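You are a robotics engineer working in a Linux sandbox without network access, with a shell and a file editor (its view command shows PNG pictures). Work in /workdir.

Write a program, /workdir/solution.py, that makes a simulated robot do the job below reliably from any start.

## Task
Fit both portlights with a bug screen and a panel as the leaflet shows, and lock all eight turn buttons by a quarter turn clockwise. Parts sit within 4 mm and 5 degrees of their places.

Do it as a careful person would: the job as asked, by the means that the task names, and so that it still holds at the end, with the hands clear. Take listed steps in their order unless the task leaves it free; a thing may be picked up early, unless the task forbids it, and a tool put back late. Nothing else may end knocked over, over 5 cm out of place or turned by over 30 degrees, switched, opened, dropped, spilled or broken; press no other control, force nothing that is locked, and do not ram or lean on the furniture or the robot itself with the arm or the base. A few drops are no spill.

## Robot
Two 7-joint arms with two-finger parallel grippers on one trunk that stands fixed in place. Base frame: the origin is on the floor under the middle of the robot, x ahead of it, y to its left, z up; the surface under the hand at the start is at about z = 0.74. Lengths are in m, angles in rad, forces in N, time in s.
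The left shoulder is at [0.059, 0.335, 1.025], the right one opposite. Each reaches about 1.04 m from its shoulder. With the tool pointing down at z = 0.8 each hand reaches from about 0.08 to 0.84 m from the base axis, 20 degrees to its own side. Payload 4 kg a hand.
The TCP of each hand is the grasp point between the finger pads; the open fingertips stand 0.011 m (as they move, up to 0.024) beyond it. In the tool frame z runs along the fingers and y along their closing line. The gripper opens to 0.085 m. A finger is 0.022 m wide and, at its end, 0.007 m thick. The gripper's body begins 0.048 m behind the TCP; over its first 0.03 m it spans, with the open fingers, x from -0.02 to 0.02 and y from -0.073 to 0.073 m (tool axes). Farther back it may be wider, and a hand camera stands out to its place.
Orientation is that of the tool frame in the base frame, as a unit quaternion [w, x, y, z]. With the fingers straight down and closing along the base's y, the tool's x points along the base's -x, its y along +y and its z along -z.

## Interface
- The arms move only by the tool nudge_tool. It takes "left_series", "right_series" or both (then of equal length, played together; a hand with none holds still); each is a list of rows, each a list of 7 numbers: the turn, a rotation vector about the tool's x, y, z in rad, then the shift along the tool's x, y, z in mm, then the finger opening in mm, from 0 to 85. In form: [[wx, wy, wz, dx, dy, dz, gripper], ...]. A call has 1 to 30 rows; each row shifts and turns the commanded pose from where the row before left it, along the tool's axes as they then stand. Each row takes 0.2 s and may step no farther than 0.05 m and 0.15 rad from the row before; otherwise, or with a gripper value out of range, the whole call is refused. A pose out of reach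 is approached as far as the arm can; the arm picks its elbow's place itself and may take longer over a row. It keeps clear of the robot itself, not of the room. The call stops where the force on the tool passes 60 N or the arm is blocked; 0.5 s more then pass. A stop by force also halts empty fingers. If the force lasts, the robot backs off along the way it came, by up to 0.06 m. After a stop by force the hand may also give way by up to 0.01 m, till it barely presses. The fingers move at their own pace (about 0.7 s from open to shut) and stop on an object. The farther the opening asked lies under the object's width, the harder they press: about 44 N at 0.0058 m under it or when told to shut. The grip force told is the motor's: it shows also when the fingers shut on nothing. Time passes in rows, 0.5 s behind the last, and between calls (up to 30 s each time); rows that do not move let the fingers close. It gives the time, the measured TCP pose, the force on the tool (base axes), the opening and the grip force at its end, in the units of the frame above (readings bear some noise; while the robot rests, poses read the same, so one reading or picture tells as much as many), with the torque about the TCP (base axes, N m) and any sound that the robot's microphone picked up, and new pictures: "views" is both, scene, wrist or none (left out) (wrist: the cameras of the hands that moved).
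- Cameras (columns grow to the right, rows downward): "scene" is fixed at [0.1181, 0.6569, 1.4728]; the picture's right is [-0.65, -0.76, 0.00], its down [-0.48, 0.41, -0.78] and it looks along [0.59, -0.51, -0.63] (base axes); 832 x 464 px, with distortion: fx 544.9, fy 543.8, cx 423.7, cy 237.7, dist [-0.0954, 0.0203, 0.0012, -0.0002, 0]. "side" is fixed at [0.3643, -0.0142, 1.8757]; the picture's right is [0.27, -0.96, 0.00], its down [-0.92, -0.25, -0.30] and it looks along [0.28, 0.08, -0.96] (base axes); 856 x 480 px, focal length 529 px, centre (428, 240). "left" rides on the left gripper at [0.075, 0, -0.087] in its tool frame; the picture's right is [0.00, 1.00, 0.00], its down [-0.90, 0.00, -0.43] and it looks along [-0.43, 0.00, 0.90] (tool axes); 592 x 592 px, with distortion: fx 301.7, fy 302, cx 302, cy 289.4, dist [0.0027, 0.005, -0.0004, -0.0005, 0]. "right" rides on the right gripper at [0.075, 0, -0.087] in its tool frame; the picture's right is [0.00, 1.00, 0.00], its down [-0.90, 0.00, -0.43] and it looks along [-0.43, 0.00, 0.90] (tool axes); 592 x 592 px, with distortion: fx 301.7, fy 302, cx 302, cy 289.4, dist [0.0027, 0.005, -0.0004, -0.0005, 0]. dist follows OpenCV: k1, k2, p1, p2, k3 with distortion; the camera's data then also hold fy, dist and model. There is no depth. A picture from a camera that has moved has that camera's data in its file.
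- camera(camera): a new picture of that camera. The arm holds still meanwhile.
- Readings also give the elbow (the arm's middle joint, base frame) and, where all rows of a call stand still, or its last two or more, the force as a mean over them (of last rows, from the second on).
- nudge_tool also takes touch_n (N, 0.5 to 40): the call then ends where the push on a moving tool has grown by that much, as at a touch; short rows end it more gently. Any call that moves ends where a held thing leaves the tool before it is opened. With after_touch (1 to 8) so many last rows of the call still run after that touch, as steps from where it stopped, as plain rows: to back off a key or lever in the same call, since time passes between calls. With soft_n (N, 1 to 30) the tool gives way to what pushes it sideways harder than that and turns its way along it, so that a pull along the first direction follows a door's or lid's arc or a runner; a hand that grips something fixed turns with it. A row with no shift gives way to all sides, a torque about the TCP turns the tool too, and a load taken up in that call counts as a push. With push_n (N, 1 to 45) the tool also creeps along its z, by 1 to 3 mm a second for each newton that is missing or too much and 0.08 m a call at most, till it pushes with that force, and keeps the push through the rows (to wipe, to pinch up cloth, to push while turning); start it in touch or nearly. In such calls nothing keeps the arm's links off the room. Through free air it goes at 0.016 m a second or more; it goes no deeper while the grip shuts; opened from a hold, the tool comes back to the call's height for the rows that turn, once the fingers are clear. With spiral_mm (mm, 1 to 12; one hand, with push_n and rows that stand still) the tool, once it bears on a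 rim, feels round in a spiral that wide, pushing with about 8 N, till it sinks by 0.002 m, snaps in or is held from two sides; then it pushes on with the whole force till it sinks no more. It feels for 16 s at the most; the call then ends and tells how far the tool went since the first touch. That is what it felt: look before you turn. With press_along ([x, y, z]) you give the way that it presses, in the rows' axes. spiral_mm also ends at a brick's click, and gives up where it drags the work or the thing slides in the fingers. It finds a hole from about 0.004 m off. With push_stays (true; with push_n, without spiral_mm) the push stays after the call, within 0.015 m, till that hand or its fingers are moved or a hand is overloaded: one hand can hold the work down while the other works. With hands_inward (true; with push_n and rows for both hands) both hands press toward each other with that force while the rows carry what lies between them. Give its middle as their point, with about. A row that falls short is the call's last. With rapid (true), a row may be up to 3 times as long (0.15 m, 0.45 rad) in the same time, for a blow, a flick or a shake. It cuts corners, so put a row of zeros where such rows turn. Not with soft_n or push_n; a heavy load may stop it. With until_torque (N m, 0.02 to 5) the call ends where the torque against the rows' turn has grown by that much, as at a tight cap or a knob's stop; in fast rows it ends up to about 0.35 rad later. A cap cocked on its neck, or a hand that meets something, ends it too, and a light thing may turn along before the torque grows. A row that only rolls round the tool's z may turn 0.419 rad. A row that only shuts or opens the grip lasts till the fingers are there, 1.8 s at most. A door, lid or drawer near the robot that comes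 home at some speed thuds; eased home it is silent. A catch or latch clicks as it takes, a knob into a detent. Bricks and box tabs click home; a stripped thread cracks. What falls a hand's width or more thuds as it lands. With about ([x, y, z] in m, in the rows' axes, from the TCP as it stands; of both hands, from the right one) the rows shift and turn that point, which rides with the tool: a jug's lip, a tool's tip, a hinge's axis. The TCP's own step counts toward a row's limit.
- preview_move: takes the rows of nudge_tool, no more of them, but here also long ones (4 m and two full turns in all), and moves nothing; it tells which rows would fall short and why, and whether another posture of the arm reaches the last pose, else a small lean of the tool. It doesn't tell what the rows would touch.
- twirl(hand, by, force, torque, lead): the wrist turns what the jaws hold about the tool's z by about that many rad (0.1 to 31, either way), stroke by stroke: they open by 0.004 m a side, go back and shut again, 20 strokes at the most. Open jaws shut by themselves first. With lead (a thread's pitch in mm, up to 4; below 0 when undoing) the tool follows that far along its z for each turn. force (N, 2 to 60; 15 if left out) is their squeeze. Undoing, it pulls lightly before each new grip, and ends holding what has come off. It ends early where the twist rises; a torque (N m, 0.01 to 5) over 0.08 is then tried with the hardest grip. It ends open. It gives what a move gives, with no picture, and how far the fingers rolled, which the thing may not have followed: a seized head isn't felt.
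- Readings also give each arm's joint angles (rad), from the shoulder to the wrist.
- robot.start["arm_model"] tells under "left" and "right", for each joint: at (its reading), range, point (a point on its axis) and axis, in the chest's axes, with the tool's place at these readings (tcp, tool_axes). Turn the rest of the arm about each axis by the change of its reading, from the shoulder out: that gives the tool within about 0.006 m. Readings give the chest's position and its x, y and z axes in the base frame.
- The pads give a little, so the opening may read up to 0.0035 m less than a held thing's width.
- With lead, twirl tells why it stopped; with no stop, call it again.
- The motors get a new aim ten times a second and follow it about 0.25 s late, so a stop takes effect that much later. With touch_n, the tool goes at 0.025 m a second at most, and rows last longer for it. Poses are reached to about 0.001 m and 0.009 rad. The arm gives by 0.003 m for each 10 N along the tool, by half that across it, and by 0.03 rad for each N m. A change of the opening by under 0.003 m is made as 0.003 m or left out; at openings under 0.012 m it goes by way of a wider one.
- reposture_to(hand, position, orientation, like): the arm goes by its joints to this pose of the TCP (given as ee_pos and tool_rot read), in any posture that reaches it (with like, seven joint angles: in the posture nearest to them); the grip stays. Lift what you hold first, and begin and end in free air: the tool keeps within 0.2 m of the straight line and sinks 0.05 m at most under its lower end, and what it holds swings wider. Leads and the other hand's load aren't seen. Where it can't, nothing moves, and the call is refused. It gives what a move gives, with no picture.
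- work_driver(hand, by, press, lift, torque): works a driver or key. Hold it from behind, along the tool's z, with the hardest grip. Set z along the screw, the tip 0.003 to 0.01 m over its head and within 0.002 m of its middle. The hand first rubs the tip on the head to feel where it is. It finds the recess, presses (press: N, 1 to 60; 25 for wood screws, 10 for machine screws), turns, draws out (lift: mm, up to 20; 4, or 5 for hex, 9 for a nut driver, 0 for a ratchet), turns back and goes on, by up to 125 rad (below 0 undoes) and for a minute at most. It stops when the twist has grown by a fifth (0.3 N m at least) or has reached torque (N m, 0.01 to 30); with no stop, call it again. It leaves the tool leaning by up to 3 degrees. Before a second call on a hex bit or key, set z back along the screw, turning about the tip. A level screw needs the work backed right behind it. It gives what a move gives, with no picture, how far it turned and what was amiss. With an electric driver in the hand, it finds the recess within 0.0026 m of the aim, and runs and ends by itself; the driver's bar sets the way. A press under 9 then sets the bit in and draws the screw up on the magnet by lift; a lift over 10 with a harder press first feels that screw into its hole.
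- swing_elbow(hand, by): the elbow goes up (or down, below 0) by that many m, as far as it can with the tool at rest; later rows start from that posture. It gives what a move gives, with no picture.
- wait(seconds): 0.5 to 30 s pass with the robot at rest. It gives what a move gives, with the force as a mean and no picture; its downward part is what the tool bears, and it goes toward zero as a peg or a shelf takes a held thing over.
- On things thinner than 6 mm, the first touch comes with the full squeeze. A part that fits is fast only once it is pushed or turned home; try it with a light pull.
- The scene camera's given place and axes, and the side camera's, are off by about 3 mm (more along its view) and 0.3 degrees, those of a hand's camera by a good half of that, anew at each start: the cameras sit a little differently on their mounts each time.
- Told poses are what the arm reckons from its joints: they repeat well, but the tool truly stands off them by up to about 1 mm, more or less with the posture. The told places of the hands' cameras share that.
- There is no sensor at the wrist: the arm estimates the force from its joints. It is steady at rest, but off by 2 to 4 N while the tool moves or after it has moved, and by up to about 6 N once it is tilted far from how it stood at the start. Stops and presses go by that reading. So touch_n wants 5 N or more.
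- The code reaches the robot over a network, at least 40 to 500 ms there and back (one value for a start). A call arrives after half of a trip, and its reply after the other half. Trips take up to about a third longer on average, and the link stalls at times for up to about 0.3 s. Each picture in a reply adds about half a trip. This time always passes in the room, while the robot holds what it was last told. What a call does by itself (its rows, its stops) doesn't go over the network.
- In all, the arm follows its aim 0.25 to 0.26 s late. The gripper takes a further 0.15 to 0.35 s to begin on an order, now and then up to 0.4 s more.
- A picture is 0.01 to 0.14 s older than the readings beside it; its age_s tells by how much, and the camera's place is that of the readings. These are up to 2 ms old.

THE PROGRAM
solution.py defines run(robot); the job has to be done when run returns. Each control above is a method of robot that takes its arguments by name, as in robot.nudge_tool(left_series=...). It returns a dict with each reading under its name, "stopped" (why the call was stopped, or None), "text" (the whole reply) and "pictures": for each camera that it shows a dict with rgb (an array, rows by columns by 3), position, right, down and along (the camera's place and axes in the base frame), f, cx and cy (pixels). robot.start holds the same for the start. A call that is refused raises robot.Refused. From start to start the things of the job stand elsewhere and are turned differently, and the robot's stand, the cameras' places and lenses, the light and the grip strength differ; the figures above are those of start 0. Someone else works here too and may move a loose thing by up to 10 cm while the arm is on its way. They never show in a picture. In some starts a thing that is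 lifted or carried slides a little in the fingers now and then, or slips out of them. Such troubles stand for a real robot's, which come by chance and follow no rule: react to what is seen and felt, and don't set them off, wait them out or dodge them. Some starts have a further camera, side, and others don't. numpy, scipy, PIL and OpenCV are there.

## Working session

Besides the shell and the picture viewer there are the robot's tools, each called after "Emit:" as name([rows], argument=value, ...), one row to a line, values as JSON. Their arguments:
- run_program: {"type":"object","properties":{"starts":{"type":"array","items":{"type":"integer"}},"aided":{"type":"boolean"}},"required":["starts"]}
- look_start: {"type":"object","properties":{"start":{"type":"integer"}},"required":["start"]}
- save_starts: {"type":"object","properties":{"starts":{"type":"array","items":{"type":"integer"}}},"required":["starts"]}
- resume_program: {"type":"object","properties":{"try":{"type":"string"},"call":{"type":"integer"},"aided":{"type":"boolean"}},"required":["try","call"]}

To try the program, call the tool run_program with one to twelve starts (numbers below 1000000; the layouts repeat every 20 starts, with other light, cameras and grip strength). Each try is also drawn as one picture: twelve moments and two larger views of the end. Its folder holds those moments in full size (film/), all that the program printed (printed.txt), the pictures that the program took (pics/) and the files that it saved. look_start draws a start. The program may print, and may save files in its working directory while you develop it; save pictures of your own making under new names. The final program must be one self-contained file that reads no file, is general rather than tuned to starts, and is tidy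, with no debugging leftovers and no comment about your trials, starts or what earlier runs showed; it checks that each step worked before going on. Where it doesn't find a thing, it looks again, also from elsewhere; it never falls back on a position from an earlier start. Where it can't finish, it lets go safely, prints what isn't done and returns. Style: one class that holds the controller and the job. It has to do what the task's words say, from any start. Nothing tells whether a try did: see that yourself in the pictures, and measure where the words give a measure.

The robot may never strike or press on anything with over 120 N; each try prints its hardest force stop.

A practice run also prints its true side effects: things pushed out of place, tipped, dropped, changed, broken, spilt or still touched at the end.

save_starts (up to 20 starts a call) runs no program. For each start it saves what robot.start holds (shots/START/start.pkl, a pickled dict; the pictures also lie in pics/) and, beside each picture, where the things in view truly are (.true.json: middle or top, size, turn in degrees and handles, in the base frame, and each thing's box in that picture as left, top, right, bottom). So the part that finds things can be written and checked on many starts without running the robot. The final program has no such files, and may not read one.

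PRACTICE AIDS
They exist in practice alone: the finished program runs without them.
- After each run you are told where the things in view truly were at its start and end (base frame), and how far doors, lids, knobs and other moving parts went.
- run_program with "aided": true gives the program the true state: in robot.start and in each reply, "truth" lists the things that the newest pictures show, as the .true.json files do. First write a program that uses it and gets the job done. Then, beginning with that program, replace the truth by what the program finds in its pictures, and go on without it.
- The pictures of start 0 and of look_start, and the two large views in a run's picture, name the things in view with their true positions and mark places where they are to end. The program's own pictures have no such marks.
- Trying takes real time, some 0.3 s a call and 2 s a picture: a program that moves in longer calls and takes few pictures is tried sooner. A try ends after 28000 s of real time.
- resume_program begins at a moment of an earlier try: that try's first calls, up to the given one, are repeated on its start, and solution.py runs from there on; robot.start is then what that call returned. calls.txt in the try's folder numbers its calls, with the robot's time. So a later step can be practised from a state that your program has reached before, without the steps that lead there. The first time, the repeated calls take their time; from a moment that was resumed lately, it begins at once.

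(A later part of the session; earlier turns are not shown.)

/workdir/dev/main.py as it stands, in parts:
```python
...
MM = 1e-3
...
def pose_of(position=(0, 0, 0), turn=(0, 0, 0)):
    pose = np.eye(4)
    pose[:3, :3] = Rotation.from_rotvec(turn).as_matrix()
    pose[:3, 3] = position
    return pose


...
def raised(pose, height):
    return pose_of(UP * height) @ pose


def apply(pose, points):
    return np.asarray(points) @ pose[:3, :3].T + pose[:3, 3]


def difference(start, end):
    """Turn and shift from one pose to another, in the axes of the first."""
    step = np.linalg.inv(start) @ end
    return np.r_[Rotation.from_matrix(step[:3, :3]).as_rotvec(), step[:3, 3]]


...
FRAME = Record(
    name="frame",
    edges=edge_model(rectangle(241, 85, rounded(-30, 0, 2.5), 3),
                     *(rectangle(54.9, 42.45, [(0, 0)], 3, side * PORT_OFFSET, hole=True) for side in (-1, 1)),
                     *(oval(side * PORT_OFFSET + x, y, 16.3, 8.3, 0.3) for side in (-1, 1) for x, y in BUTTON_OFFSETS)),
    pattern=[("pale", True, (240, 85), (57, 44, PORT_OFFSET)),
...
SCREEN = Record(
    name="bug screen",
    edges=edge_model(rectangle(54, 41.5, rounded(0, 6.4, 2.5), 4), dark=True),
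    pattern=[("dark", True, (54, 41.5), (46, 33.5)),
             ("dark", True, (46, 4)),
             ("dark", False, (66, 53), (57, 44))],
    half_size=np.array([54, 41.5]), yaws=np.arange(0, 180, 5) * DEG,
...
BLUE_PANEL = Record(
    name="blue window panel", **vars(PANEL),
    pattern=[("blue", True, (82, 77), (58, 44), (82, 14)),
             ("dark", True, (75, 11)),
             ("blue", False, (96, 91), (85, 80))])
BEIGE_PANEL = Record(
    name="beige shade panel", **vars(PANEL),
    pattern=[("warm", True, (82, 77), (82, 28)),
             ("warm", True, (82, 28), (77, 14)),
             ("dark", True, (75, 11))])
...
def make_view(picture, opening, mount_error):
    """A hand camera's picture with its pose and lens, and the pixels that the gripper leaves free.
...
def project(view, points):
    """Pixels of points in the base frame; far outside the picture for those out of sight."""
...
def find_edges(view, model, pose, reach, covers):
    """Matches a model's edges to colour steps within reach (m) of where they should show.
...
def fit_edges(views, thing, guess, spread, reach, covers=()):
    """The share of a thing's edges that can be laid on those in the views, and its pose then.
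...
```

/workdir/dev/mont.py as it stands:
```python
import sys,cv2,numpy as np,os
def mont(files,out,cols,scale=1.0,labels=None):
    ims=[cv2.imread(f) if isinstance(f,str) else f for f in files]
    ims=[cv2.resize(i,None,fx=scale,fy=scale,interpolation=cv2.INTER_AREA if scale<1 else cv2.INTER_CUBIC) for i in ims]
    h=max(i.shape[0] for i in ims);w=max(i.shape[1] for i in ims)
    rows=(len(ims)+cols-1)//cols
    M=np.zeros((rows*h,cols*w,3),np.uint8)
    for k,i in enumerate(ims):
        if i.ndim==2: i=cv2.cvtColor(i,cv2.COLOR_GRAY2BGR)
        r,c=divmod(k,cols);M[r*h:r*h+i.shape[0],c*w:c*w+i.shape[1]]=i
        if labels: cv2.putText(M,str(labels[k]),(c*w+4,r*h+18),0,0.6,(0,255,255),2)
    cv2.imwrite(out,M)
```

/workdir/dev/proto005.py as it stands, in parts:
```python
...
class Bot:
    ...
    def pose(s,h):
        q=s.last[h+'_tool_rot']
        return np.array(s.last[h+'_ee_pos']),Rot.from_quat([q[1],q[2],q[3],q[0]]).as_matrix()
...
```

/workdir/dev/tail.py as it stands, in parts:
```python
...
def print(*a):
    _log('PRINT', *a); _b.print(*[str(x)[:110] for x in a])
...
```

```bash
            hover = raised(seen_goal, part.hover_z - goal[2, 3])
            error = np.abs(difference(hover, held))
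            if (error < (0.03, 0.03, 0.008, 0.5 * MM, 0.5 * MM, 2 * MM)).all() or moves == 4:
                return in_hand, seen_goal
            self.travel(hand, hover @ np.linalg.inv(in_hand), stride=0.01)

    # -------------------------------------------------------------- the buttons

    def lock(self, port, offset):
        """Turns one button a quarter turn clockwise."""
        button = self.frame @ pose_of(np.array([SIDES[port] * PORT_OFFSET + offset[0], offset[1], 0]) * MM)

        def turned(plan, angle):
            return button @ yawed(-angle * DEG) @ plan.grip

        def route(plan):
            return [raised(turned(plan, 0), 0.04), turned(plan, 0), turned(plan, 92), raised(turned(plan, 92), 0.04)]

        plans = [Record(hand=hand, grip=grasp_pose(heading, lean, 7.5 * MM), cost=(lean / 0.25) ** 2 + 2 * (hand != port))
                 for hand, heading, lean in product(SIDES, (0, np.pi), (0, 0.1, 0.2, 0.3, 0.4))]
        for plan in plans:
            plan.cost += strain(plan.hand, turned(plan, 0)) + strain(plan.hand, turned(plan, 92))
        plan = self.choose(plans, route)
        hand = plan.hand
        self.travel(hand, raised(turned(plan, 0), 0.04), opening=BUTTON_WIDTH + 14)
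        self.grasp(hand, turned(plan, 0), BUTTON_WIDTH)
        self.send(hand, rows_along([turned(plan, angle) for angle in np.linspace(0, 92, 17)], 0))
        angle = -difference(button, self.tool(hand) @ np.linalg.inv(plan.grip))[2]
        if angle < 87 * DEG or abs(self.width(hand) - BUTTON_WIDTH) > 2:
            raise RuntimeError("the button did not follow the fingers")
        self.set_fingers(hand, BUTTON_WIDTH + 12)
        self.travel(hand, raised(self.tool(hand), 0.04), stride=0.015)

    # -------------------------------------------------------------- moving the hands

    def tool(self, hand):
        w, x, y, z = self.reading[f"{hand}_tool_rot"]
        return pose_of(self.reading[f"{hand}_ee_pos"], Rotation.from_quat([x, y, z, w]).as_rotvec())

    def width(self, hand):
        return self.reading[f"{hand}_gripper_width"] / MM

    def send(self, hand, rows, **options):
        """Plays rows for one hand; gives the reason if they were stopped."""
        for first in range(0, len(rows), 30):
            self.reading = self.robot.nudge_tool(**{f"{hand}_series": rows[first:first + 30]}, **options)
            if self.reading["stopped"]:
                return self.reading["stopped"]
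        return None

    def move(self, hand, *poses, stride=0.04, opening=None, **options):
        if opening is not None:
            self.opening[hand] = opening
        path = path_through(hand, [self.tool(hand), *poses], stride)
        return self.send(hand, rows_along(path, self.opening[hand]), **options)

    def travel(self, hand, *poses, **options):
        """A move through free air, which has to arrive."""
        stopped = self.move(hand, *poses, **options)
        if stopped or not close_to(self.tool(hand), poses[-1], 6 * MM, 3 * DEG):
            raise RuntimeError(f"the {hand} hand did not arrive ({stopped or 'out of reach'})")

    def look(self, *hands):
        still = {f"{hand}_series": [[0.0] * 6 + [float(self.opening[hand])]] for hand in hands}
        self.reading = self.robot.nudge_tool(**still, views="wrist")
        views = [make_view(self.reading["pictures"][hand], self.width(hand), self.mount_error[hand]) for hand in hands]
        for hand, view in zip(hands, views):
            if hand not in self.table:
                self.table[hand] = table_colour(view)
            view.table = self.table[hand]
        return views

    def set_fingers(self, hand, opening):
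        self.opening[hand] = opening
        self.send(hand, [[0.0] * 6 + [float(opening)]] * 2)

    def grasp(self, hand, tool, width):
        """Goes down round a handle and shuts the fingers on it."""
        self.move(hand, tool, stride=4 * MM, touch_n=9)
        if self.tool(hand)[2, 3] > tool[2, 3] + 4 * MM:
            raise RuntimeError("the fingers met something on the way down")
        self.set_fingers(hand, 0)
        if abs(self.width(hand) - width) > 2.5:
            self.set_fingers(hand, width + 20)
            raise RuntimeError("the fingers did not shut on the handle")

    def check_grip(self, hand):
        if self.width(hand) < 5:
            raise RuntimeError("the part left the fingers")

    def let_go(self, hand):
        """Sets down whatever the hand holds, frees the fingers and rises."""
        if self.opening[hand] == 0:
            if self.width(hand) > BUTTON_WIDTH + 3:
                tool = self.tool(hand)
                self.move(hand, raised(tool, TABLE_Z + 0.025 - tool[2, 3]), stride=2.5 * MM, touch_n=7)
            self.set_fingers(hand, min(self.width(hand) + 16, OPEN))
        tool = self.tool(hand)
        if tool[2, 3] < 0.88:
            self.move(hand, raised(tool, 0.88 - tool[2, 3]), stride=0.015)

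    def withdraw(self, hand, target):
        """Takes an empty hand up and back to a high pose, with the arm in its plain posture."""
        tool = self.tool(hand)
        if close_to(tool, target, 5 * MM, 2 * DEG):
            return
        if tool[2, 3] < 1.0 or abs(heading_of(hand, tool)) < 2:
            back = pose_of((min(0.62 - tool[0, 3], 0), 0, max(0.93 - tool[2, 3], 0))) @ tool
            self.move(hand, back, target, opening=OPEN)
        joints = np.array(self.reading[f"{hand}_joint angles"])
        if not close_to(self.tool(hand), target, 5 * MM, 2 * DEG) or np.abs(joints[4:]).max() > 1.5:
            x, y, z, w = Rotation.from_matrix(target[:3, :3]).as_quat().tolist()
            self.reading = self.robot.reposture_to(hand=hand, position=target[:3, 3].tolist(),
                                                   orientation=[w, x, y, z], like=SURVEY_JOINTS)

    def park(self, hand):
        self.withdraw(hand, tool_pose((0.45, 0.53 * SIDES[hand], 1.08), 0.45 * SIDES[hand], 0.4))

    def make_room_for(self, hand):
        self.park("right" if hand == "left" else "left")

    def clear_hands(self):
        for hand in SIDES:
            self.park(hand)


def run(robot):
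    PortlightFitter(robot).run()
E
cat > tail.py <<'E'


# ==== development tracing ====
import pickle as _pk, builtins as _b, time as _tm, traceback as _tb
_LOG = open('log.txt', 'w'); _VIEWS = []; _FITS = []
def _log(*a):
    _b.print(*a, file=_LOG, flush=True)
def _show(p):
    r = Rotation.from_matrix(p[:3, :3]).as_euler('xyz', degrees=True)
    return '(%.1f %.1f %.1f | %.1f %.1f %.1f)' % (*(p[:3, 3] * 1000), *r)
def print(*a):
    _log('PRINT', *a); _b.print(*[str(x)[:110] for x in a])
_mv = make_view
def make_view(picture, opening, err):
    v = _mv(picture, opening, err); v.n = len(_VIEWS)
    p = dict(picture); p['rgb'] = cv2.imencode('.png', np.asarray(p['rgb'], np.uint8))[1]
    _VIEWS.append((p, opening, np.array(err))); return v
def _wrapfit(name):
    f = globals()[name]
    def g(view, thing, guess, *a, **k):
        _wrapfit.depth += 1
        try: out = f(view, thing, guess, *a, **k)
        finally: _wrapfit.depth -= 1
        if not _wrapfit.depth:
            n = view[0].n if isinstance(view, list) else view.n
            _log('   ', name, 'v%d' % n, thing.name[:5], '%.2f' % out[0], _show(out[1]), 'd', np.round(difference(guess, out[1]) * (57.3, 57.3, 57.3, 1e3, 1e3, 1e3), 1))
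            _FITS.append((n, name, thing.name, guess, out))
        return out
    globals()[name] = g
_wrapfit.depth = 0
for _n in ('fit_edges', 'fit_freely', 'fit_lying'): _wrapfit(_n)
_det = detect
def detect(views, part):
    _wrapfit.depth += 1
    try: out = _det(views, part)
    finally: _wrapfit.depth -= 1
    _log('    detect v%d' % views[0].n, part.name, [_show(p) for p in out]); return out
def _wrap(name, after=None):
    f = getattr(PortlightFitter, name)
    def g(self, *a, **k):
        if not after: _log(name, 't=%.0f' % self.reading['time_s'], [x.name if hasattr(x, 'name') else x for x in a if isinstance(x, (str, tuple)) or hasattr(x, 'name')])
        out = f(self, *a, **k)
        if after: after(self, out, *a, **k)
        return out
    setattr(PortlightFitter, name, g)
for _n in ('attempt', 'pick_up', 'put_down', 'line_up', 'let_go'): _wrap(_n)
def _sent(self, out, hand, rows, **k):
    r = self.reading
    _log('  send', hand[0], len(rows), k or '', 't=%.0f' % r['time_s'], _show(self.tool(hand)), 'F', r[hand + '_force'], 'w', r[hand + '_gripper_width'], 'q', np.round(r[hand + '_joint angles'], 1), r.get('heard') or '', (out or '')[:70])
_wrap('send', _sent)
def _chosen(self, p, *a, **k):
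    g = getattr(p, 'grasp', p.grip)
    _log('  PLAN', p.hand, 'cost %.1f' % p.cost, 'lean %.2f' % np.arccos(-p.grip[2, 2]), 'heading %.0f' % np.degrees(np.arctan2(g[0, 1], -g[1, 1])), getattr(p, 'width', ''), _show(p.goal) if hasattr(p, 'goal') else '', 'slew %.0f' % np.degrees(yaw_of(p.grip @ np.linalg.inv(p.hold))) if hasattr(p, 'hold') else '')
_wrap('choose', _chosen)
_wrap('measure_port', lambda self, out, hand: _log('  PORT', hand, out * 1000, self.mount_error[hand] * 1000))
def run(robot):
    np.set_printoptions(precision=2, suppress=True, linewidth=220)
    job = PortlightFitter(robot)
    pm = robot.preview_move
    def preview(**k):
        r = pm(**k); _log('  preview', r['text'][:150]); return r
    try: robot.preview_move = preview
    except Exception: pass
    try:
        _HOOK(job)
        job.run()
    except Exception:
        _log(_tb.format_exc()); raise
    finally:
        _pk.dump(dict(views=_VIEWS, fits=_FITS, heights=job.heights, frame=job.frame, table=job.table), open('trace.pkl', 'wb'))
def _HOOK(job): pass
E
cat > build.sh <<'E'
#!/bin/sh
cd /workdir/dev; cat main.py tail.py $1 > ../solution.py; python -m pyflakes main.py 2>/dev/null; python -c "import ast;ast.parse(open('../solution.py').read())"
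E
chmod +x build.sh; ./build.sh; cat > t10.py <<'E'
from main import *
import pickle,time
from mont import mont
ims=[]
for s in range(1,11):
    r=pickle.load(open(f'../runs/006_start{s}/survey.pkl','rb'))
    views=[make_view(r['pictures'][h],85,np.zeros(3)) for h in SIDES]
    for v in views: v.table=table_colour(v)
    t0=time.time()
    m,g=match_pattern(views,FRAME,FRAME_Z)[0];e,f=fit_edges(views,FRAME,g,(0.003,0.1,0.01,0.002),8*MM)
    known=[(p,q) for p in(SCREEN,BLUE_PANEL,BEIGE_PANEL) for q in detect(views,p)]
    print(s,round(m,2),round(e,2),[(p.name[:3],*(q[:3,3]*1000).round().astype(int).tolist()) for p,q in known],round(time.time()-t0,1))
    H=obstacle_heights(views,[(FRAME,f),*known],f[0,3]-0.07)
    w=colour_maps(views,0.74)['warm']
    ims.append(np.uint8(np.dstack([w*160,w*160,np.maximum(w*160*(H<0.741),(H>0.741)*(120+(H-0.74)*450))]))[::-1,::-1])
mont(ims,'m1.png',3,1.0)
E
python t10.py
```

```text
1 0.71 0.65 [('bug', 868, -331, 739), ('bug', 823, 333, 739), ('bug', 634, -420, 765), ('blu', 639, -426, 740), ('bei', 614, 333, 740)] 7.5
2 0.69 0.95 [('bug', 838, -420, 735), ('bug', 850, 325, 739), ('bug', 631, -417, 771), ('blu', 638, -424, 739), ('bei', 678, 312, 740)] 7.0
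3 0.76 0.86 [('bug', 897, -267, 739), ('bug', 895, 434, 739), ('bug', 616, -370, 772), ('blu', 620, -373, 740), ('bei', 646, 397, 740)] 7.7
4 0.75 0.67 [('bug', 889, 372, 740), ('bug', 831, -275, 740), ('bug', 614, -352, 772), ('blu', 619, -353, 738), ('bei', 663, 422, 741)] 7.4
5 0.71 0.75 [('bug', 857, -338, 739), ('bug', 890, 387, 736), ('bug', 649, -381, 765), ('blu', 655, -385, 740), ('bei', 678, 427, 740)] 7.6
6 0.78 0.88 [('bug', 844, -394, 740), ('bug', 863, 288, 739), ('bug', 647, -379, 769), ('blu', 654, -382, 741), ('bei', 641, 315, 741)] 8.3
7 0.71 0.87 [('bug', 926, -302, 739), ('bug', 825, 341, 739), ('bug', 653, -386, 765), ('blu', 659, -390, 739), ('bei', 650, 331, 740)] 7.0
8 0.78 0.65 [('bug', 801, -327, 736), ('bug', 956, 322, 737), ('bug', 614, -293, 768), ('blu', 618, -290, 739), ('bei', 655, 432, 741)] 7.9
9 0.7 0.82 [('bug', 807, -511, 732), ('bug', 915, 123, 740), ('bug', 632, -499, 761), ('blu', 636, -509, 739), ('bei', 628, 200, 741)] 7.7
10 0.64 0.74 [('bug', 834, -379, 740), ('bug', 848, 279, 739), ('bug', 632, -327, 768), ('blu', 638, -327, 740), ('bei', 637, 350, 740)] 7.6
```

View /workdir/dev/m1.png

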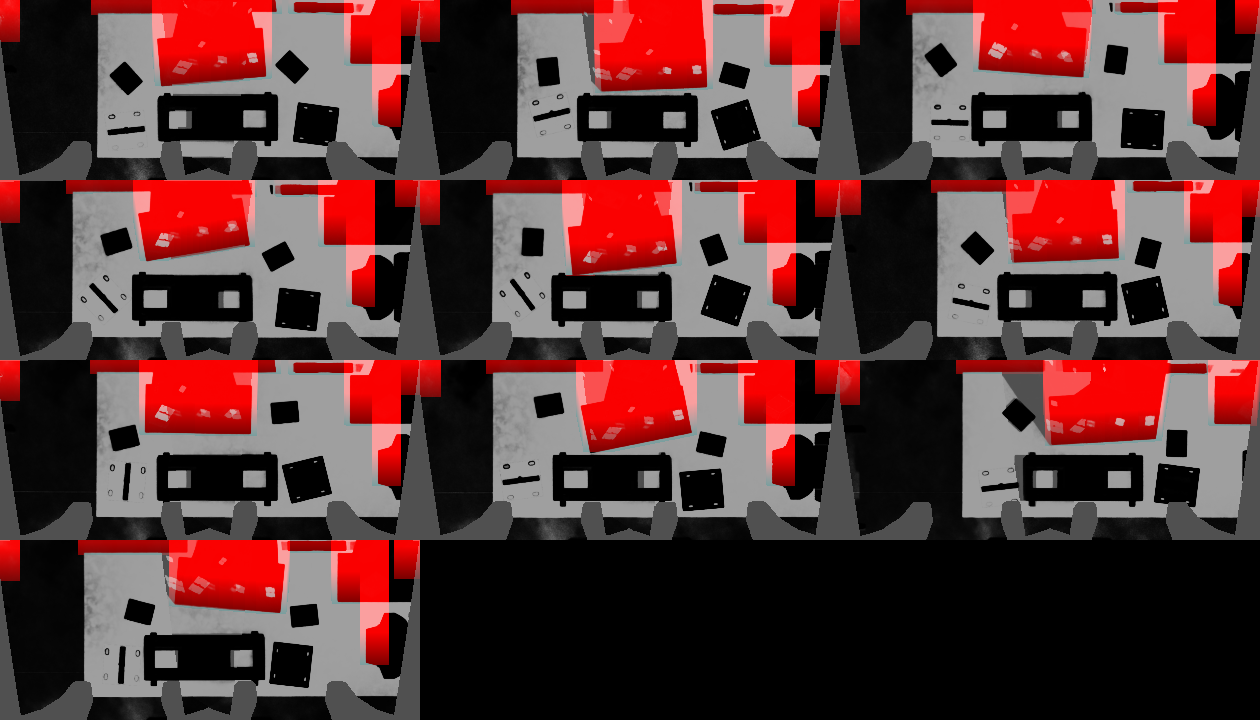

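```bash
cd /workdir/dev; python - <<'E'
s=open('main.py').read()
s=s.replace('''             ("dark", False, (66, 53), (57, 44))],''','''             ("dark", False, (66, 53), (57, 44)),
             ("dark", False, (5, 10, 63))],''')
open('main.py','w').write(s)
E
python t10.py | cut -c1-150 | head -4; ./build.sh
```

```text
1 0.71 0.65 [('bug', 868, -331, 739), ('bug', 823, 333, 739), ('blu', 639, -426, 740), ('bei', 614, 333, 740)] 8.6
2 0.69 0.95 [('bug', 838, -420, 735), ('bug', 850, 325, 739), ('blu', 638, -424, 739), ('bei', 678, 312, 740)] 8.0
3 0.76 0.86 [('bug', 897, -267, 739), ('bug', 895, 434, 739), ('blu', 620, -373, 740), ('bei', 646, 397, 740)] 8.1
4 0.75 0.67 [('bug', 889, 372, 740), ('bug', 831, -275, 740), ('blu', 619, -353, 738), ('bei', 663, 422, 741)] 7.3
```

Emit:
run_program(starts=[1])

```text
start 1: the program ran to its end; ended at 344 s after 144 calls; force stops 0; side effects: none; picture: runs/007_start1/film.png
truly, at the start (base frame, m): bug screen middle [0.825, 0.335, 0.75], turned -137.0 degrees; blue window panel middle [0.639, -0.423, 0.753], turned -97.0 degrees; bug screen middle [0.866, -0.327, 0.75], turned -134.0 degrees; beige shade panel middle [0.617, 0.334, 0.753], turned -83.0 degrees; first portlight turn button middle [0.599, 0.17, 0.782], turned to 0.0 degrees (shut 0.0, open 90.0); second portlight turn button middle [0.599, 0.07, 0.782], turned to 0.0 degrees (shut 0.0, open 90.0); fifth portlight turn button middle [0.599, -0.13, 0.782], turned to 0.0 degrees (shut 0.0, open 90.0); sixth portlight turn button middle [0.599, -0.23, 0.782], turned to 0.0 degrees (shut 0.0, open 90.0); third portlight turn button middle [0.721, 0.17, 0.782], turned to 0.0 degrees (shut 0.0, open 90.0); fourth portlight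 turn button middle [0.721, 0.07, 0.782], turned to 0.0 degrees (shut 0.0, open 90.0); seventh portlight turn button middle [0.721, -0.13, 0.782], turned to 0.0 degrees (shut 0.0, open 90.0); eighth portlight turn button middle [0.721, -0.23, 0.782], turned to 0.0 degrees (shut 0.0, open 90.0)
truly, at the end (base frame, m): bug screen middle [0.66, 0.12, 0.757], turned 90.0 degrees; blue window panel middle [0.639, -0.423, 0.753], turned -97.0 degrees; bug screen middle [0.866, -0.327, 0.75], turned -134.0 degrees; beige shade panel middle [0.617, 0.334, 0.753], turned -83.0 degrees; sixth portlight turn button middle [0.599, -0.23, 0.782], turned to 0.0 degrees (shut 0.0, open 90.0); white kit box left lid wing middle [0.607, -0.778, 0.741], turned to 0.0 degrees (shut 90.0, open 0.0)
truly, parts that move: first portlight turn button turns from 0 (shut) to 90 (open) degrees: 0 at the start, 0 to 0 on the way, 0 at the end; second portlight turn button turns from 0 (shut) to 90 (open) degrees: 0 at the start, 0 to 0 on the way, 0 at the end; fifth portlight turn button turns from 0 (shut) to 90 (open) degrees: 0 at the start, 0 to 0 on the way, 0 at the end; sixth portlight turn button turns from 0 (shut) to 90 (open) degrees: 0 at the start, 0 to 0 on the way, 0 at the end; third portlight turn button turns from 0 (shut) to 90 (open) degrees: 0 at the start, 0 to 0 on the way, 0 at the end; fourth portlight turn button turns from 0 (shut) to 90 (open) degrees: 0 at the start, 0 to 0 on the way, 0 at the end; seventh portlight turn button turns from 0 (shut) to 90 (open) degrees: 0 at the start, 0 to 0 on the way, 0 at the end; eighth portlight turn button turns from 0 (shut) to 90 (open) degrees: 0 at the start, 0 to 0 on the way, 0 at the end
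Could not fit the left bug screen this time: the fingers did not shut on the handle.
Could not fit the left bug screen this time: the fingers did not shut on the handle.
Could not fit the left bug screen this time: the fingers did not shut on the handle.
Could not fit the left bug screen this time: the fingers did not shut on the handle.
Could not fit the left bug screen this time: the fingers did not shut on the handle.
Could not fit the left bug screen this time: the fingers did not shut on the handle.
Could not fit the left bug screen this time: the fingers did not shut on the handle.
Could not fit the left bug screen this time: the fingers did not shut on the handle.
Not done: fit the left bug screen; fit the right bug screen; fit the blue window panel; lock left button 1; lo
```

```bash
cd /workdir; head -75 runs/007_start1/log.txt | cut -c1-200
```

```text
attempt t=0 ['find the portlight frame']
    fit_edges v0 frame 0.66 (659.3 -31.7 769.3 | -0.0 0.0 90.6) d [-0.   0.   0.6  4.3  0.7 -0.7]
    detect v0 bug screen ['(868.1 -330.9 739.4 | 0.1 0.0 46.0)', '(822.6 332.9 739.3 | 0.1 0.1 42.3)']
    detect v0 blue window panel ['(638.6 -426.0 739.6 | -0.0 -0.0 82.4)']
    detect v0 beige shade panel ['(614.5 333.3 740.3 | -0.0 0.0 96.4)']
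  send r 7  t=29 (450.3 -529.7 1079.5 | -179.9 -22.8 -26.0) F [-0.9, -0.4, -2.2] w 0.0852 q [-0.4  0.   0.1  1.8 -0.   0.9  0. ]  
  send l 18  t=33 (617.1 137.7 854.7 | -179.7 -11.4 90.0) F [-1.1, -1.4, 1.5] w 0.0852 q [ 0.5  0.9  0.2  1.1  0.   1.2 -2. ]  
    fit_edges v2 frame 0.96 (660.6 -31.5 769.8 | -0.0 0.1 89.9) d [ 0.   0.1 -0.7  0.1 -1.3  0.5]
  send l 14  t=38 (617.9 137.9 854.8 | -179.7 -11.5 -0.3) F [0.1, 0.1, 0.6] w 0.0852 q [ 0.2  0.7 -0.2  1.5  0.3  0.8 -0.6]  
    fit_edges v3 frame 0.96 (658.5 -31.5 769.6 | 0.1 -0.0 89.9) d [ 0.1 -0.  -0.7  0.2  0.8  0.3]
  send l 14  t=42 (618.0 139.3 854.1 | -179.8 -11.6 -89.9) F [-1.4, 0.8, 0.8] w 0.0852 q [-0.2  1.  -0.8  1.3  0.5  1.1  1. ]  
    fit_edges v4 frame 0.92 (659.0 -29.6 769.2 | 0.0 -0.2 89.8) d [ 0.1 -0.2 -0.8  2.   0.3 -0.1]
  PORT left [660.06 119.36 769.96] [-0.77 -0.89 -0.6 ]
  send l 22  t=49 (452.1 530.6 1080.0 | 180.0 -22.7 25.5) F [-0.4, 0.6, 2.1] w 0.0852 q [-1.   0.1 -0.5  1.8  0.   0.9  0. ]  
  send r 12  t=53 (619.5 -202.1 853.6 | -179.9 -11.4 -89.8) F [-2.0, 1.4, -1.6] w 0.0852 q [ 0.5  0.9  0.4  1.2 -0.1  1.1 -1.8]  
    fit_edges v5 frame 0.97 (660.1 -31.2 770.8 | -0.0 -0.1 89.7) d [ 0.  -0.1 -0.9  0.5 -0.8  1.5]
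  send r 14  t=57 (621.3 -201.8 854.3 | 180.0 -11.4 0.0) F [-0.4, 0.1, -1.3] w 0.0852 q [ 0.2  0.7 -0.1  1.5  0.2  0.7 -0.4]  
    fit_edges v6 frame 0.96 (661.3 -32.8 770.7 | -0.0 -0.1 89.7) d [ 0.  -0.1 -0.9 -1.2 -2.   1.4]
  send r 14  t=62 (620.5 -201.7 854.2 | 179.9 -11.4 90.4) F [-0.9, -0.5, -2.1] w 0.0852 q [-0.2  0.9 -0.7  1.3  0.4  1.   1.1]  
    fit_edges v7 frame 0.94 (662.9 -32.3 769.6 | -0.1 0.1 89.7) d [-0.   0.1 -0.9 -0.7 -3.6  0.3]
  PORT right [ 660.8  -181.68  770.02] [-1.28 -0.53  0.1 ]
attempt t=63 ['fit the left bug screen', 'bug screen', 'left']
  send l 7  t=66 (539.1 330.7 1079.6 | -179.8 -34.4 -0.2) F [1.9, 1.7, -0.6] w 0.0852 q [-0.7  0.1 -0.7  1.9  0.1  0.6 -0.1]  
  send r 20  t=70 (540.3 -330.4 1080.7 | -179.7 -34.2 0.1) F [-0.3, 0.8, -2.0] w 0.0852 q [-0.6  0.  -0.6  1.9  0.   0.6 -0. ]  
    detect v8 bug screen ['(868.1 -329.7 739.4 | 0.1 0.1 46.0)', '(824.3 333.7 739.4 | 0.1 0.1 42.7)']
  send r 7  t=77 (451.0 -529.2 1079.8 | -180.0 -23.1 -25.6) F [-0.5, 0.1, 0.2] w 0.0852 q [-0.8  0.  -0.3  1.8  0.   0.9  0. ]  
  preview every row is in reach
  PLAN left cost 0.8 lean 0.40 heading 43 14 (660.1 118.8 748.0 | 0.0 0.0 -89.9) slew 0
  send l 9  t=80 (810.4 320.8 889.9 | -179.8 -22.6 42.8) F [-1.0, 0.2, 0.6] w 0.0852 q [ 0.1  1.  -0.2  0.7  0.5  1.2 -1. ]  
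    fit_lying v10 bug s 1.00 (824.2 333.7 740.1 | -0.0 0.0 42.5) d [-0.1 -0.  -0.1 -0.1  0.1  0.7]
pick_up t=81 ['bug screen']
  send l 3  t=83 (819.1 328.8 803.3 | 179.8 -22.7 42.9) F [-0.3, -0.2, 2.1] w 0.0439 q [ 0.1  1.1 -0.2  0.8  0.5  1.  -1.1]  
    fit_lying v11 bug s 1.00 (824.7 334.2 740.3 | -0.0 0.0 42.6) d [-0.   0.   0.1  0.7  0.   0.2]
  send l 8 {'touch_n': 9} t=86 (818.6 328.6 774.7 | 180.0 -23.0 42.3) F [0.1, 0.5, 0.2] w 0.0439 q [ 0.1  1.2 -0.1  0.8  0.5  0.9 -1.1]  
  send l 2  t=88 (818.7 328.6 774.3 | 180.0 -23.0 42.3) F [-0.3, 0.0, 0.4] w 0.0139 q [ 0.1  1.2 -0.1  0.8  0.5  0.9 -1.1]  
put_down t=88 ['bug screen']
  send l 5  t=89 (818.7 329.0 843.9 | -180.0 -22.9 42.3) F [0.6, 0.3, 1.8] w 0.0139 q [ 0.1  1.1 -0.2  0.8  0.5  1.1 -1.1]  
    fit_freely v12 bug s 1.00 (824.7 334.7 809.6 | -0.2 0.2 42.3) d [-0.2  0.3 -0.   1.4  0.  -0.3]
  send l 40  t=100 (659.4 126.5 844.3 | -179.9 -23.2 -89.8) F [1.4, 0.3, 0.8] w 0.0139 q [-0.3  1.2 -1.2  1.2  0.8  1.1  0.9]  
line_up t=100 ['left', 'bug screen']
    fit_freely v13 bug s 0.90 (659.9 119.5 811.1 | -0.2 0.2 -89.7) d [-0.2  0.1 -0.  -0.9  0.3  0.7]
    fit_edges v13 frame 0.98 (659.4 -30.3 770.0 | 0.0 -0.1 89.9) d [ 0.  -0.1 -0.2  0.9  1.  -0. ]
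  send l 4  t=102 (659.1 127.0 808.9 | -179.9 -23.2 -90.3) F [0.3, -0.3, 0.7] w 0.0139 q [-0.3  1.3 -1.2  1.2  0.8  1.1  0.9]  
    fit_freely v14 bug s 1.00 (659.6 119.5 775.9 | -0.7 0.2 -90.2) d [-0.4  0.1  0.1  0.2  0.2  0.5]
    fit_edges v14 frame 0.96 (659.6 -30.5 770.2 | 0.0 -0.1 89.9) d [ 0.  -0.1 -0.3  0.7  0.8  0.2]
  send l 21 {'touch_n': 7} t=108 (660.3 127.0 780.4 | -179.9 -23.1 -90.2) F [-0.6, 0.3, 5.4] w 0.0139 q [-0.3  1.3 -1.1  1.2  0.8  1.   1. ]  
  send l 2  t=110 (660.1 126.9 780.4 | -179.9 -23.2 -90.3) F [-0.9, 0.4, 0.7] w 0.034 q [-0.3  1.3 -1.1  1.2  0.8  1.   1. ]  
  send l 4  t=112 (659.7 127.4 807.9 | -179.8 -23.2 -90.2) F [-0.8, -0.7, 0.8] w 0.034 q [-0.3  1.2 -1.1  1.2  0.8  1.1  1. ]  
  send l 3  t=113 (661.7 137.4 898.4 | 179.4 -22.7 -90.3) F [-0.5, -0.8, 0.1] w 0.0852 q [-0.3  1.1 -1.2  1.1  0.7  1.3  1. ]  
    fit_lying v15 bug s 0.94 (662.0 117.8 758.3 | -1.9 -1.2 -90.5) d [-1.3 -1.5 -0.4  1.7  1.  10.8]
  preview every row is in reach
  PLAN left cost 0.3 lean 0.20 heading -91 14 (660.1 118.8 748.0 | 0.0 0.0 -89.9) slew 0
  send l 2  t=116 (663.9 129.0 910.3 | 177.8 -12.7 -89.7) F [-0.6, -0.3, 1.1] w 0.0852 q [-0.1  1.1 -1.1  0.9  0.7  1.4  0.9]  
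    fit_lying v16 bug s 1.00 (660.1 119.1 770.7 | -1.1 -1.3 -90.1) d [ 0.8 -0.1  0.4 -1.  -2.3 12.4]
  preview every row is in reach
  PLAN left cost 0.3 lean 0.20 heading -90 14 (660.1 118.8 748.0 | 0.0 0.0 -89.9) slew 0
  send l 1  t=118 (662.0 129.5 923.0 | 178.9 -12.4 -90.0) F [-1.7, -0.5, 0.9] w 0.0852 q [-0.1  1.1 -1.1  0.9  0.7  1.4  0.9]  
    fit_lying v17 bug s 1.00 (659.9 119.3 771.3 | -0.1 -1.3 -90.0) d [ 1.  -0.   0.  -0.1 -0.1  0.6]
pick_up t=119 ['bug screen']
  send l 3  t=121 (659.2 123.1 835.0 | 179.8 -13.0 -90.1) F [0.7, 0.4, 1.8] w 0.0444 q [-0.2  1.2 -1.1  1.1  0.8  1.2  0.9]  
    fit_lying v18 bug s 1.00 (660.1 118.6 768.9 | 0.2 -1.6 -90.1) d [ 0.3 -0.3 -0.1  0.6  0.2 -2.4]
  send l 8 {'touch_n': 9} t=124 (659.6 123.9 804.8 | 179.8 -13.0 -90.1) F [0.1, 0.1, 1.8] w 0.0444 q [-0.2  1.2 -1.1  1.1  0.8  1.2  0.9]  
  send l 2  t=126 (659.5 123.9 804.5 | 179.8 -13.0 -90.1) F [0.0, 0.0, 1.8] w 0.0 q [-0.2  1.2 -1.   1.1  0.8  1.2  0.9]  
  send l 2  t=128 (659.5 123.9 804.5 | 179.8 -13.0 -90.1) F [-0.1, 0.0, 1.8] w 0.034 q [-0.2  1.2 -1.   1.1  0.8  1.2  0.9]  
PRINT Could not fit the left bug screen this time: the fingers did not shut on the handle.
let_go t=128 ['left']
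  send l 6  t=130 (659.9 123.7 880.2 | 179.9 -13.0 -90.2) F [-1.5, -1.2, 0.6] w 0.034 q [-0.2  1.1 -1.1  1.   0.8  1.3  0.9]  
let_go t=130 ['right']
attempt t=130 ['fit the left bug screen', 'bug screen', 'left']
  send l 20  t=134 (538.4 328.6 1081.0 | -179.8 -34.3 0.1) F [1.4, 0.3, -0.6] w 0.0852 q [-1.1  0.1 -1.2  1.9  0.2  0.6 -0.2]  
  send r 7  t=137 (539.0 -331.2 1079.4 | -180.0 -34.4 -0.1) F [0.5, 0.2, -1.1] w 0.0852 q [-0.5  0.  -0.5  1.9  0.   0.6 -0. ]  
    detect v19 bug screen ['(868.5 -330.0 739.4 | 0.1 0.1 46.3)', '(658.3 119.4 766.5 | -1.1 0.5 89.9)']
  send r 7  t=143 (449.7 -530.4 1081.0 | 180.0 -22.8 -25.5) F [0.9, 1.5, -1.1] w 0.0852 q [-0.7  0.  -0.2  1.8 -0.   0.9  0. ]  
  preview every row is in reach
  PLAN left cost 0.3 lean 0.20 heading -90 14 (660.1 118.8 748.0 | 0.0 0.0 90.1) slew -0
```

```bash
cd /workdir/dev; cat > tr.py <<'E'
import sys,pickle,glob
from main import *
from mont import mont
np.set_printoptions(precision=2,suppress=True,linewidth=200)
THINGS={t.name:t for t in(FRAME,SCREEN,BLUE_PANEL,BEIGE_PANEL)}
def load(run):
    return pickle.load(open(glob.glob(f'/workdir/runs/{run}')[0]+'/trace.pkl','rb'))
def view(T,n):
    p,o,e=T['views'][n];p=dict(p);p['rgb']=cv2.imdecode(p['rgb'],1);v=make_view(p,o,e);v.rgb=p['rgb'];v.opening=o
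    v.table=list(T['table'].values())[0];return v
def show(p):
    r=Rotation.from_matrix(p[:3,:3]).as_euler('xyz',degrees=True)
    return '(%.1f %.1f %.1f | %.1f %.1f %.1f)'%(*(p[:3,3]*1000),*r)
def overlay(v,items,zoom=1,dots=True):
    im=cv2.resize(v.rgb[...,::-1].copy(),None,fx=zoom,fy=zoom,interpolation=cv2.INTER_CUBIC)
    for t,p,*cov in items:
        pts,n,f,cl=find_edges(v,t.edges,p,1*MM,cov[0] if cov else ())
        if not len(pts): continue
        uv=project(v,apply(p,pts));e=((uv-f)*n).sum(1)
        for q,ee,c in zip(uv,e,cl):
            cv2.circle(im,tuple(np.int32((q+0.5)*zoom*16-8)),16,(0,255,0) if abs(ee)<1 and c>0.3 else (0,0,255),-1,cv2.LINE_AA,4)
    return im
def crop(v,im,p,half,zoom):
    c=np.int32(project(v,p)*zoom);im=cv2.copyMakeBorder(im,*[1000]*4,0);c=c+1000
    return im[c[1]-half:c[1]+half,c[0]-half:c[0]+half]
E
python - <<'E'
from tr import *
T=load('007_start1');ims=[]
for n in(15,16,18):
    v=view(T,n);ims.append(crop(v,overlay(v,[],2 if n<18 else 1.5),np.array([0.66,0.119,0.76]),240,2 if n<18 else 1.5))
mont(ims,'m1.png',3,1)
E
```

```text
(no output)
```

View /workdir/dev/m1.png

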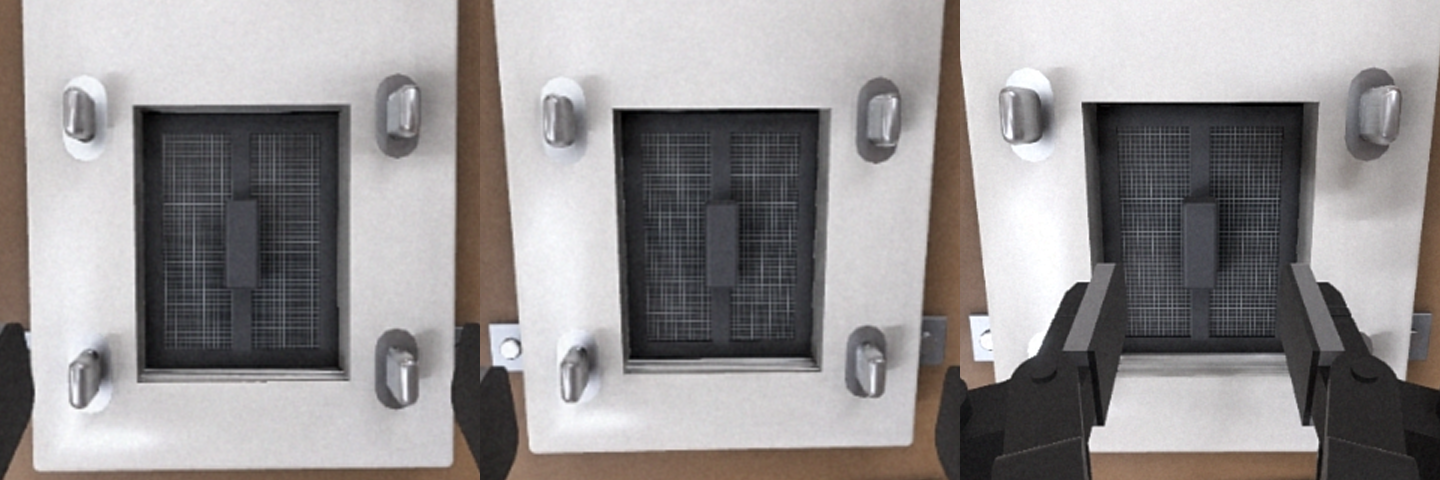

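```bash
cd /workdir/dev; python - <<'E'
from tr import *
T=load('007_start1');ims=[]
seat=T['frame']@pose_of((0.15,0,-0.0235))
for n in range(15,len(T['views'])):
    v=view(T,n)
    if v.pose[2,3]>1.1 or n>30: continue
    out=[]
    for dz,reach in((0,2),(2,1.5),(2,2.5)):
        s,p=fit_edges([v],SCREEN,raised(seat,dz*MM),(0.02,0.01,0.002,0.003),reach*MM);out.append('%.2f %s'%(s,difference(seat,p)*(57,57,57,1e3,1e3,1e3)))
    print(n,(v.pose[:3,3]-seat[:3,3])*1000,*out)
    if n in(15,16,18): ims.append(crop(v,overlay(v,[(SCREEN,p)],2),np.array([0.66,0.119,0.76]),220,2))
mont(ims,'m1.png',3,1)
E
```

```text
15 [  3.31 -17.77 261.35] 0.90 [-0.06 -0.28 -0.16  0.68  0.19  2.79] 0.91 [-0.02 -0.26 -0.15  0.7   0.18  3.01] 0.91 [-0.02 -0.25 -0.15  0.7   0.18  3.01]
16 [  8.42 -44.54 265.57] 0.78 [ 0.05 -0.03 -0.18 -0.45  0.06  2.28] 0.93 [-0.22 -0.61 -0.08 -0.26  0.05  4.1 ] 0.92 [-0.23 -0.66 -0.07 -0.25  0.06  4.22]
17 [  4.51 -44.85 277.97] 0.83 [-0.05 -0.36 -0.12 -0.14  0.17  3.16] 0.90 [-0.12 -0.62 -0.1  -0.05  0.18  4.08] 0.90 [-0.12 -0.62 -0.1  -0.05  0.18  4.08]
18 [  0.51 -50.04 190.5 ] 0.79 [-0.21 -0.57 -0.14 -0.53 -0.55  3.88] 0.77 [-0.22 -0.39 -0.14 -0.55 -0.62  4.1 ] 0.77 [-0.22 -0.38 -0.14 -0.55 -0.62  4.1 ]
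21 [ -2.2  -45.45 273.79] 0.78 [-0.01 -0.03 -0.14 -0.3   0.29  3.01] 0.78 [ 0.   -0.04 -0.14 -0.29  0.3   3.36] 0.79 [ 0.03 -0.43 -0.13 -0.16  0.32  4.15]
22 [  0.6  -49.04 189.9 ] 0.87 [-0.01 -0.78 -0.18 -0.76 -0.07  3.25] 0.86 [-0.01 -0.64 -0.18 -0.77 -0.12  3.41] 0.86 [-0.01 -0.64 -0.18 -0.77 -0.12  3.41]
25 [ -3.8  -45.05 273.39] 0.79 [-0.04 -0.02 -0.24 -0.3   0.39  3.05] 0.79 [-0.03 -0.02 -0.24 -0.29  0.4   3.34] 0.79 [-0.   -0.32 -0.21 -0.16  0.43  3.96]
26 [  0.21 -49.14 190.31] 0.74 [-0.33 -0.63 -0.09 -0.59 -0.57  4.22] 0.84 [-0.26  0.23 -0.07 -0.62 -0.98  5.2 ] 0.84 [-0.26  0.23 -0.07 -0.62 -0.99  5.21]
29 [ -5.7  -43.74 271.71] 0.82 [-0.11 -0.29 -0.17 -0.41  0.43  3.93] 0.83 [-0.08 -0.29 -0.17 -0.39  0.43  4.23] 0.83 [-0.08 -0.29 -0.17 -0.39  0.43  4.23]
30 [ -1.1  -50.54 189.51] 0.88 [ 0.13 -0.52 -0.15 -0.66 -0.17  3.  ] 0.88 [ 0.13 -0.41 -0.15 -0.67 -0.18  3.12] 0.88 [ 0.14 -0.41 -0.15 -0.67 -0.18  3.11]
```

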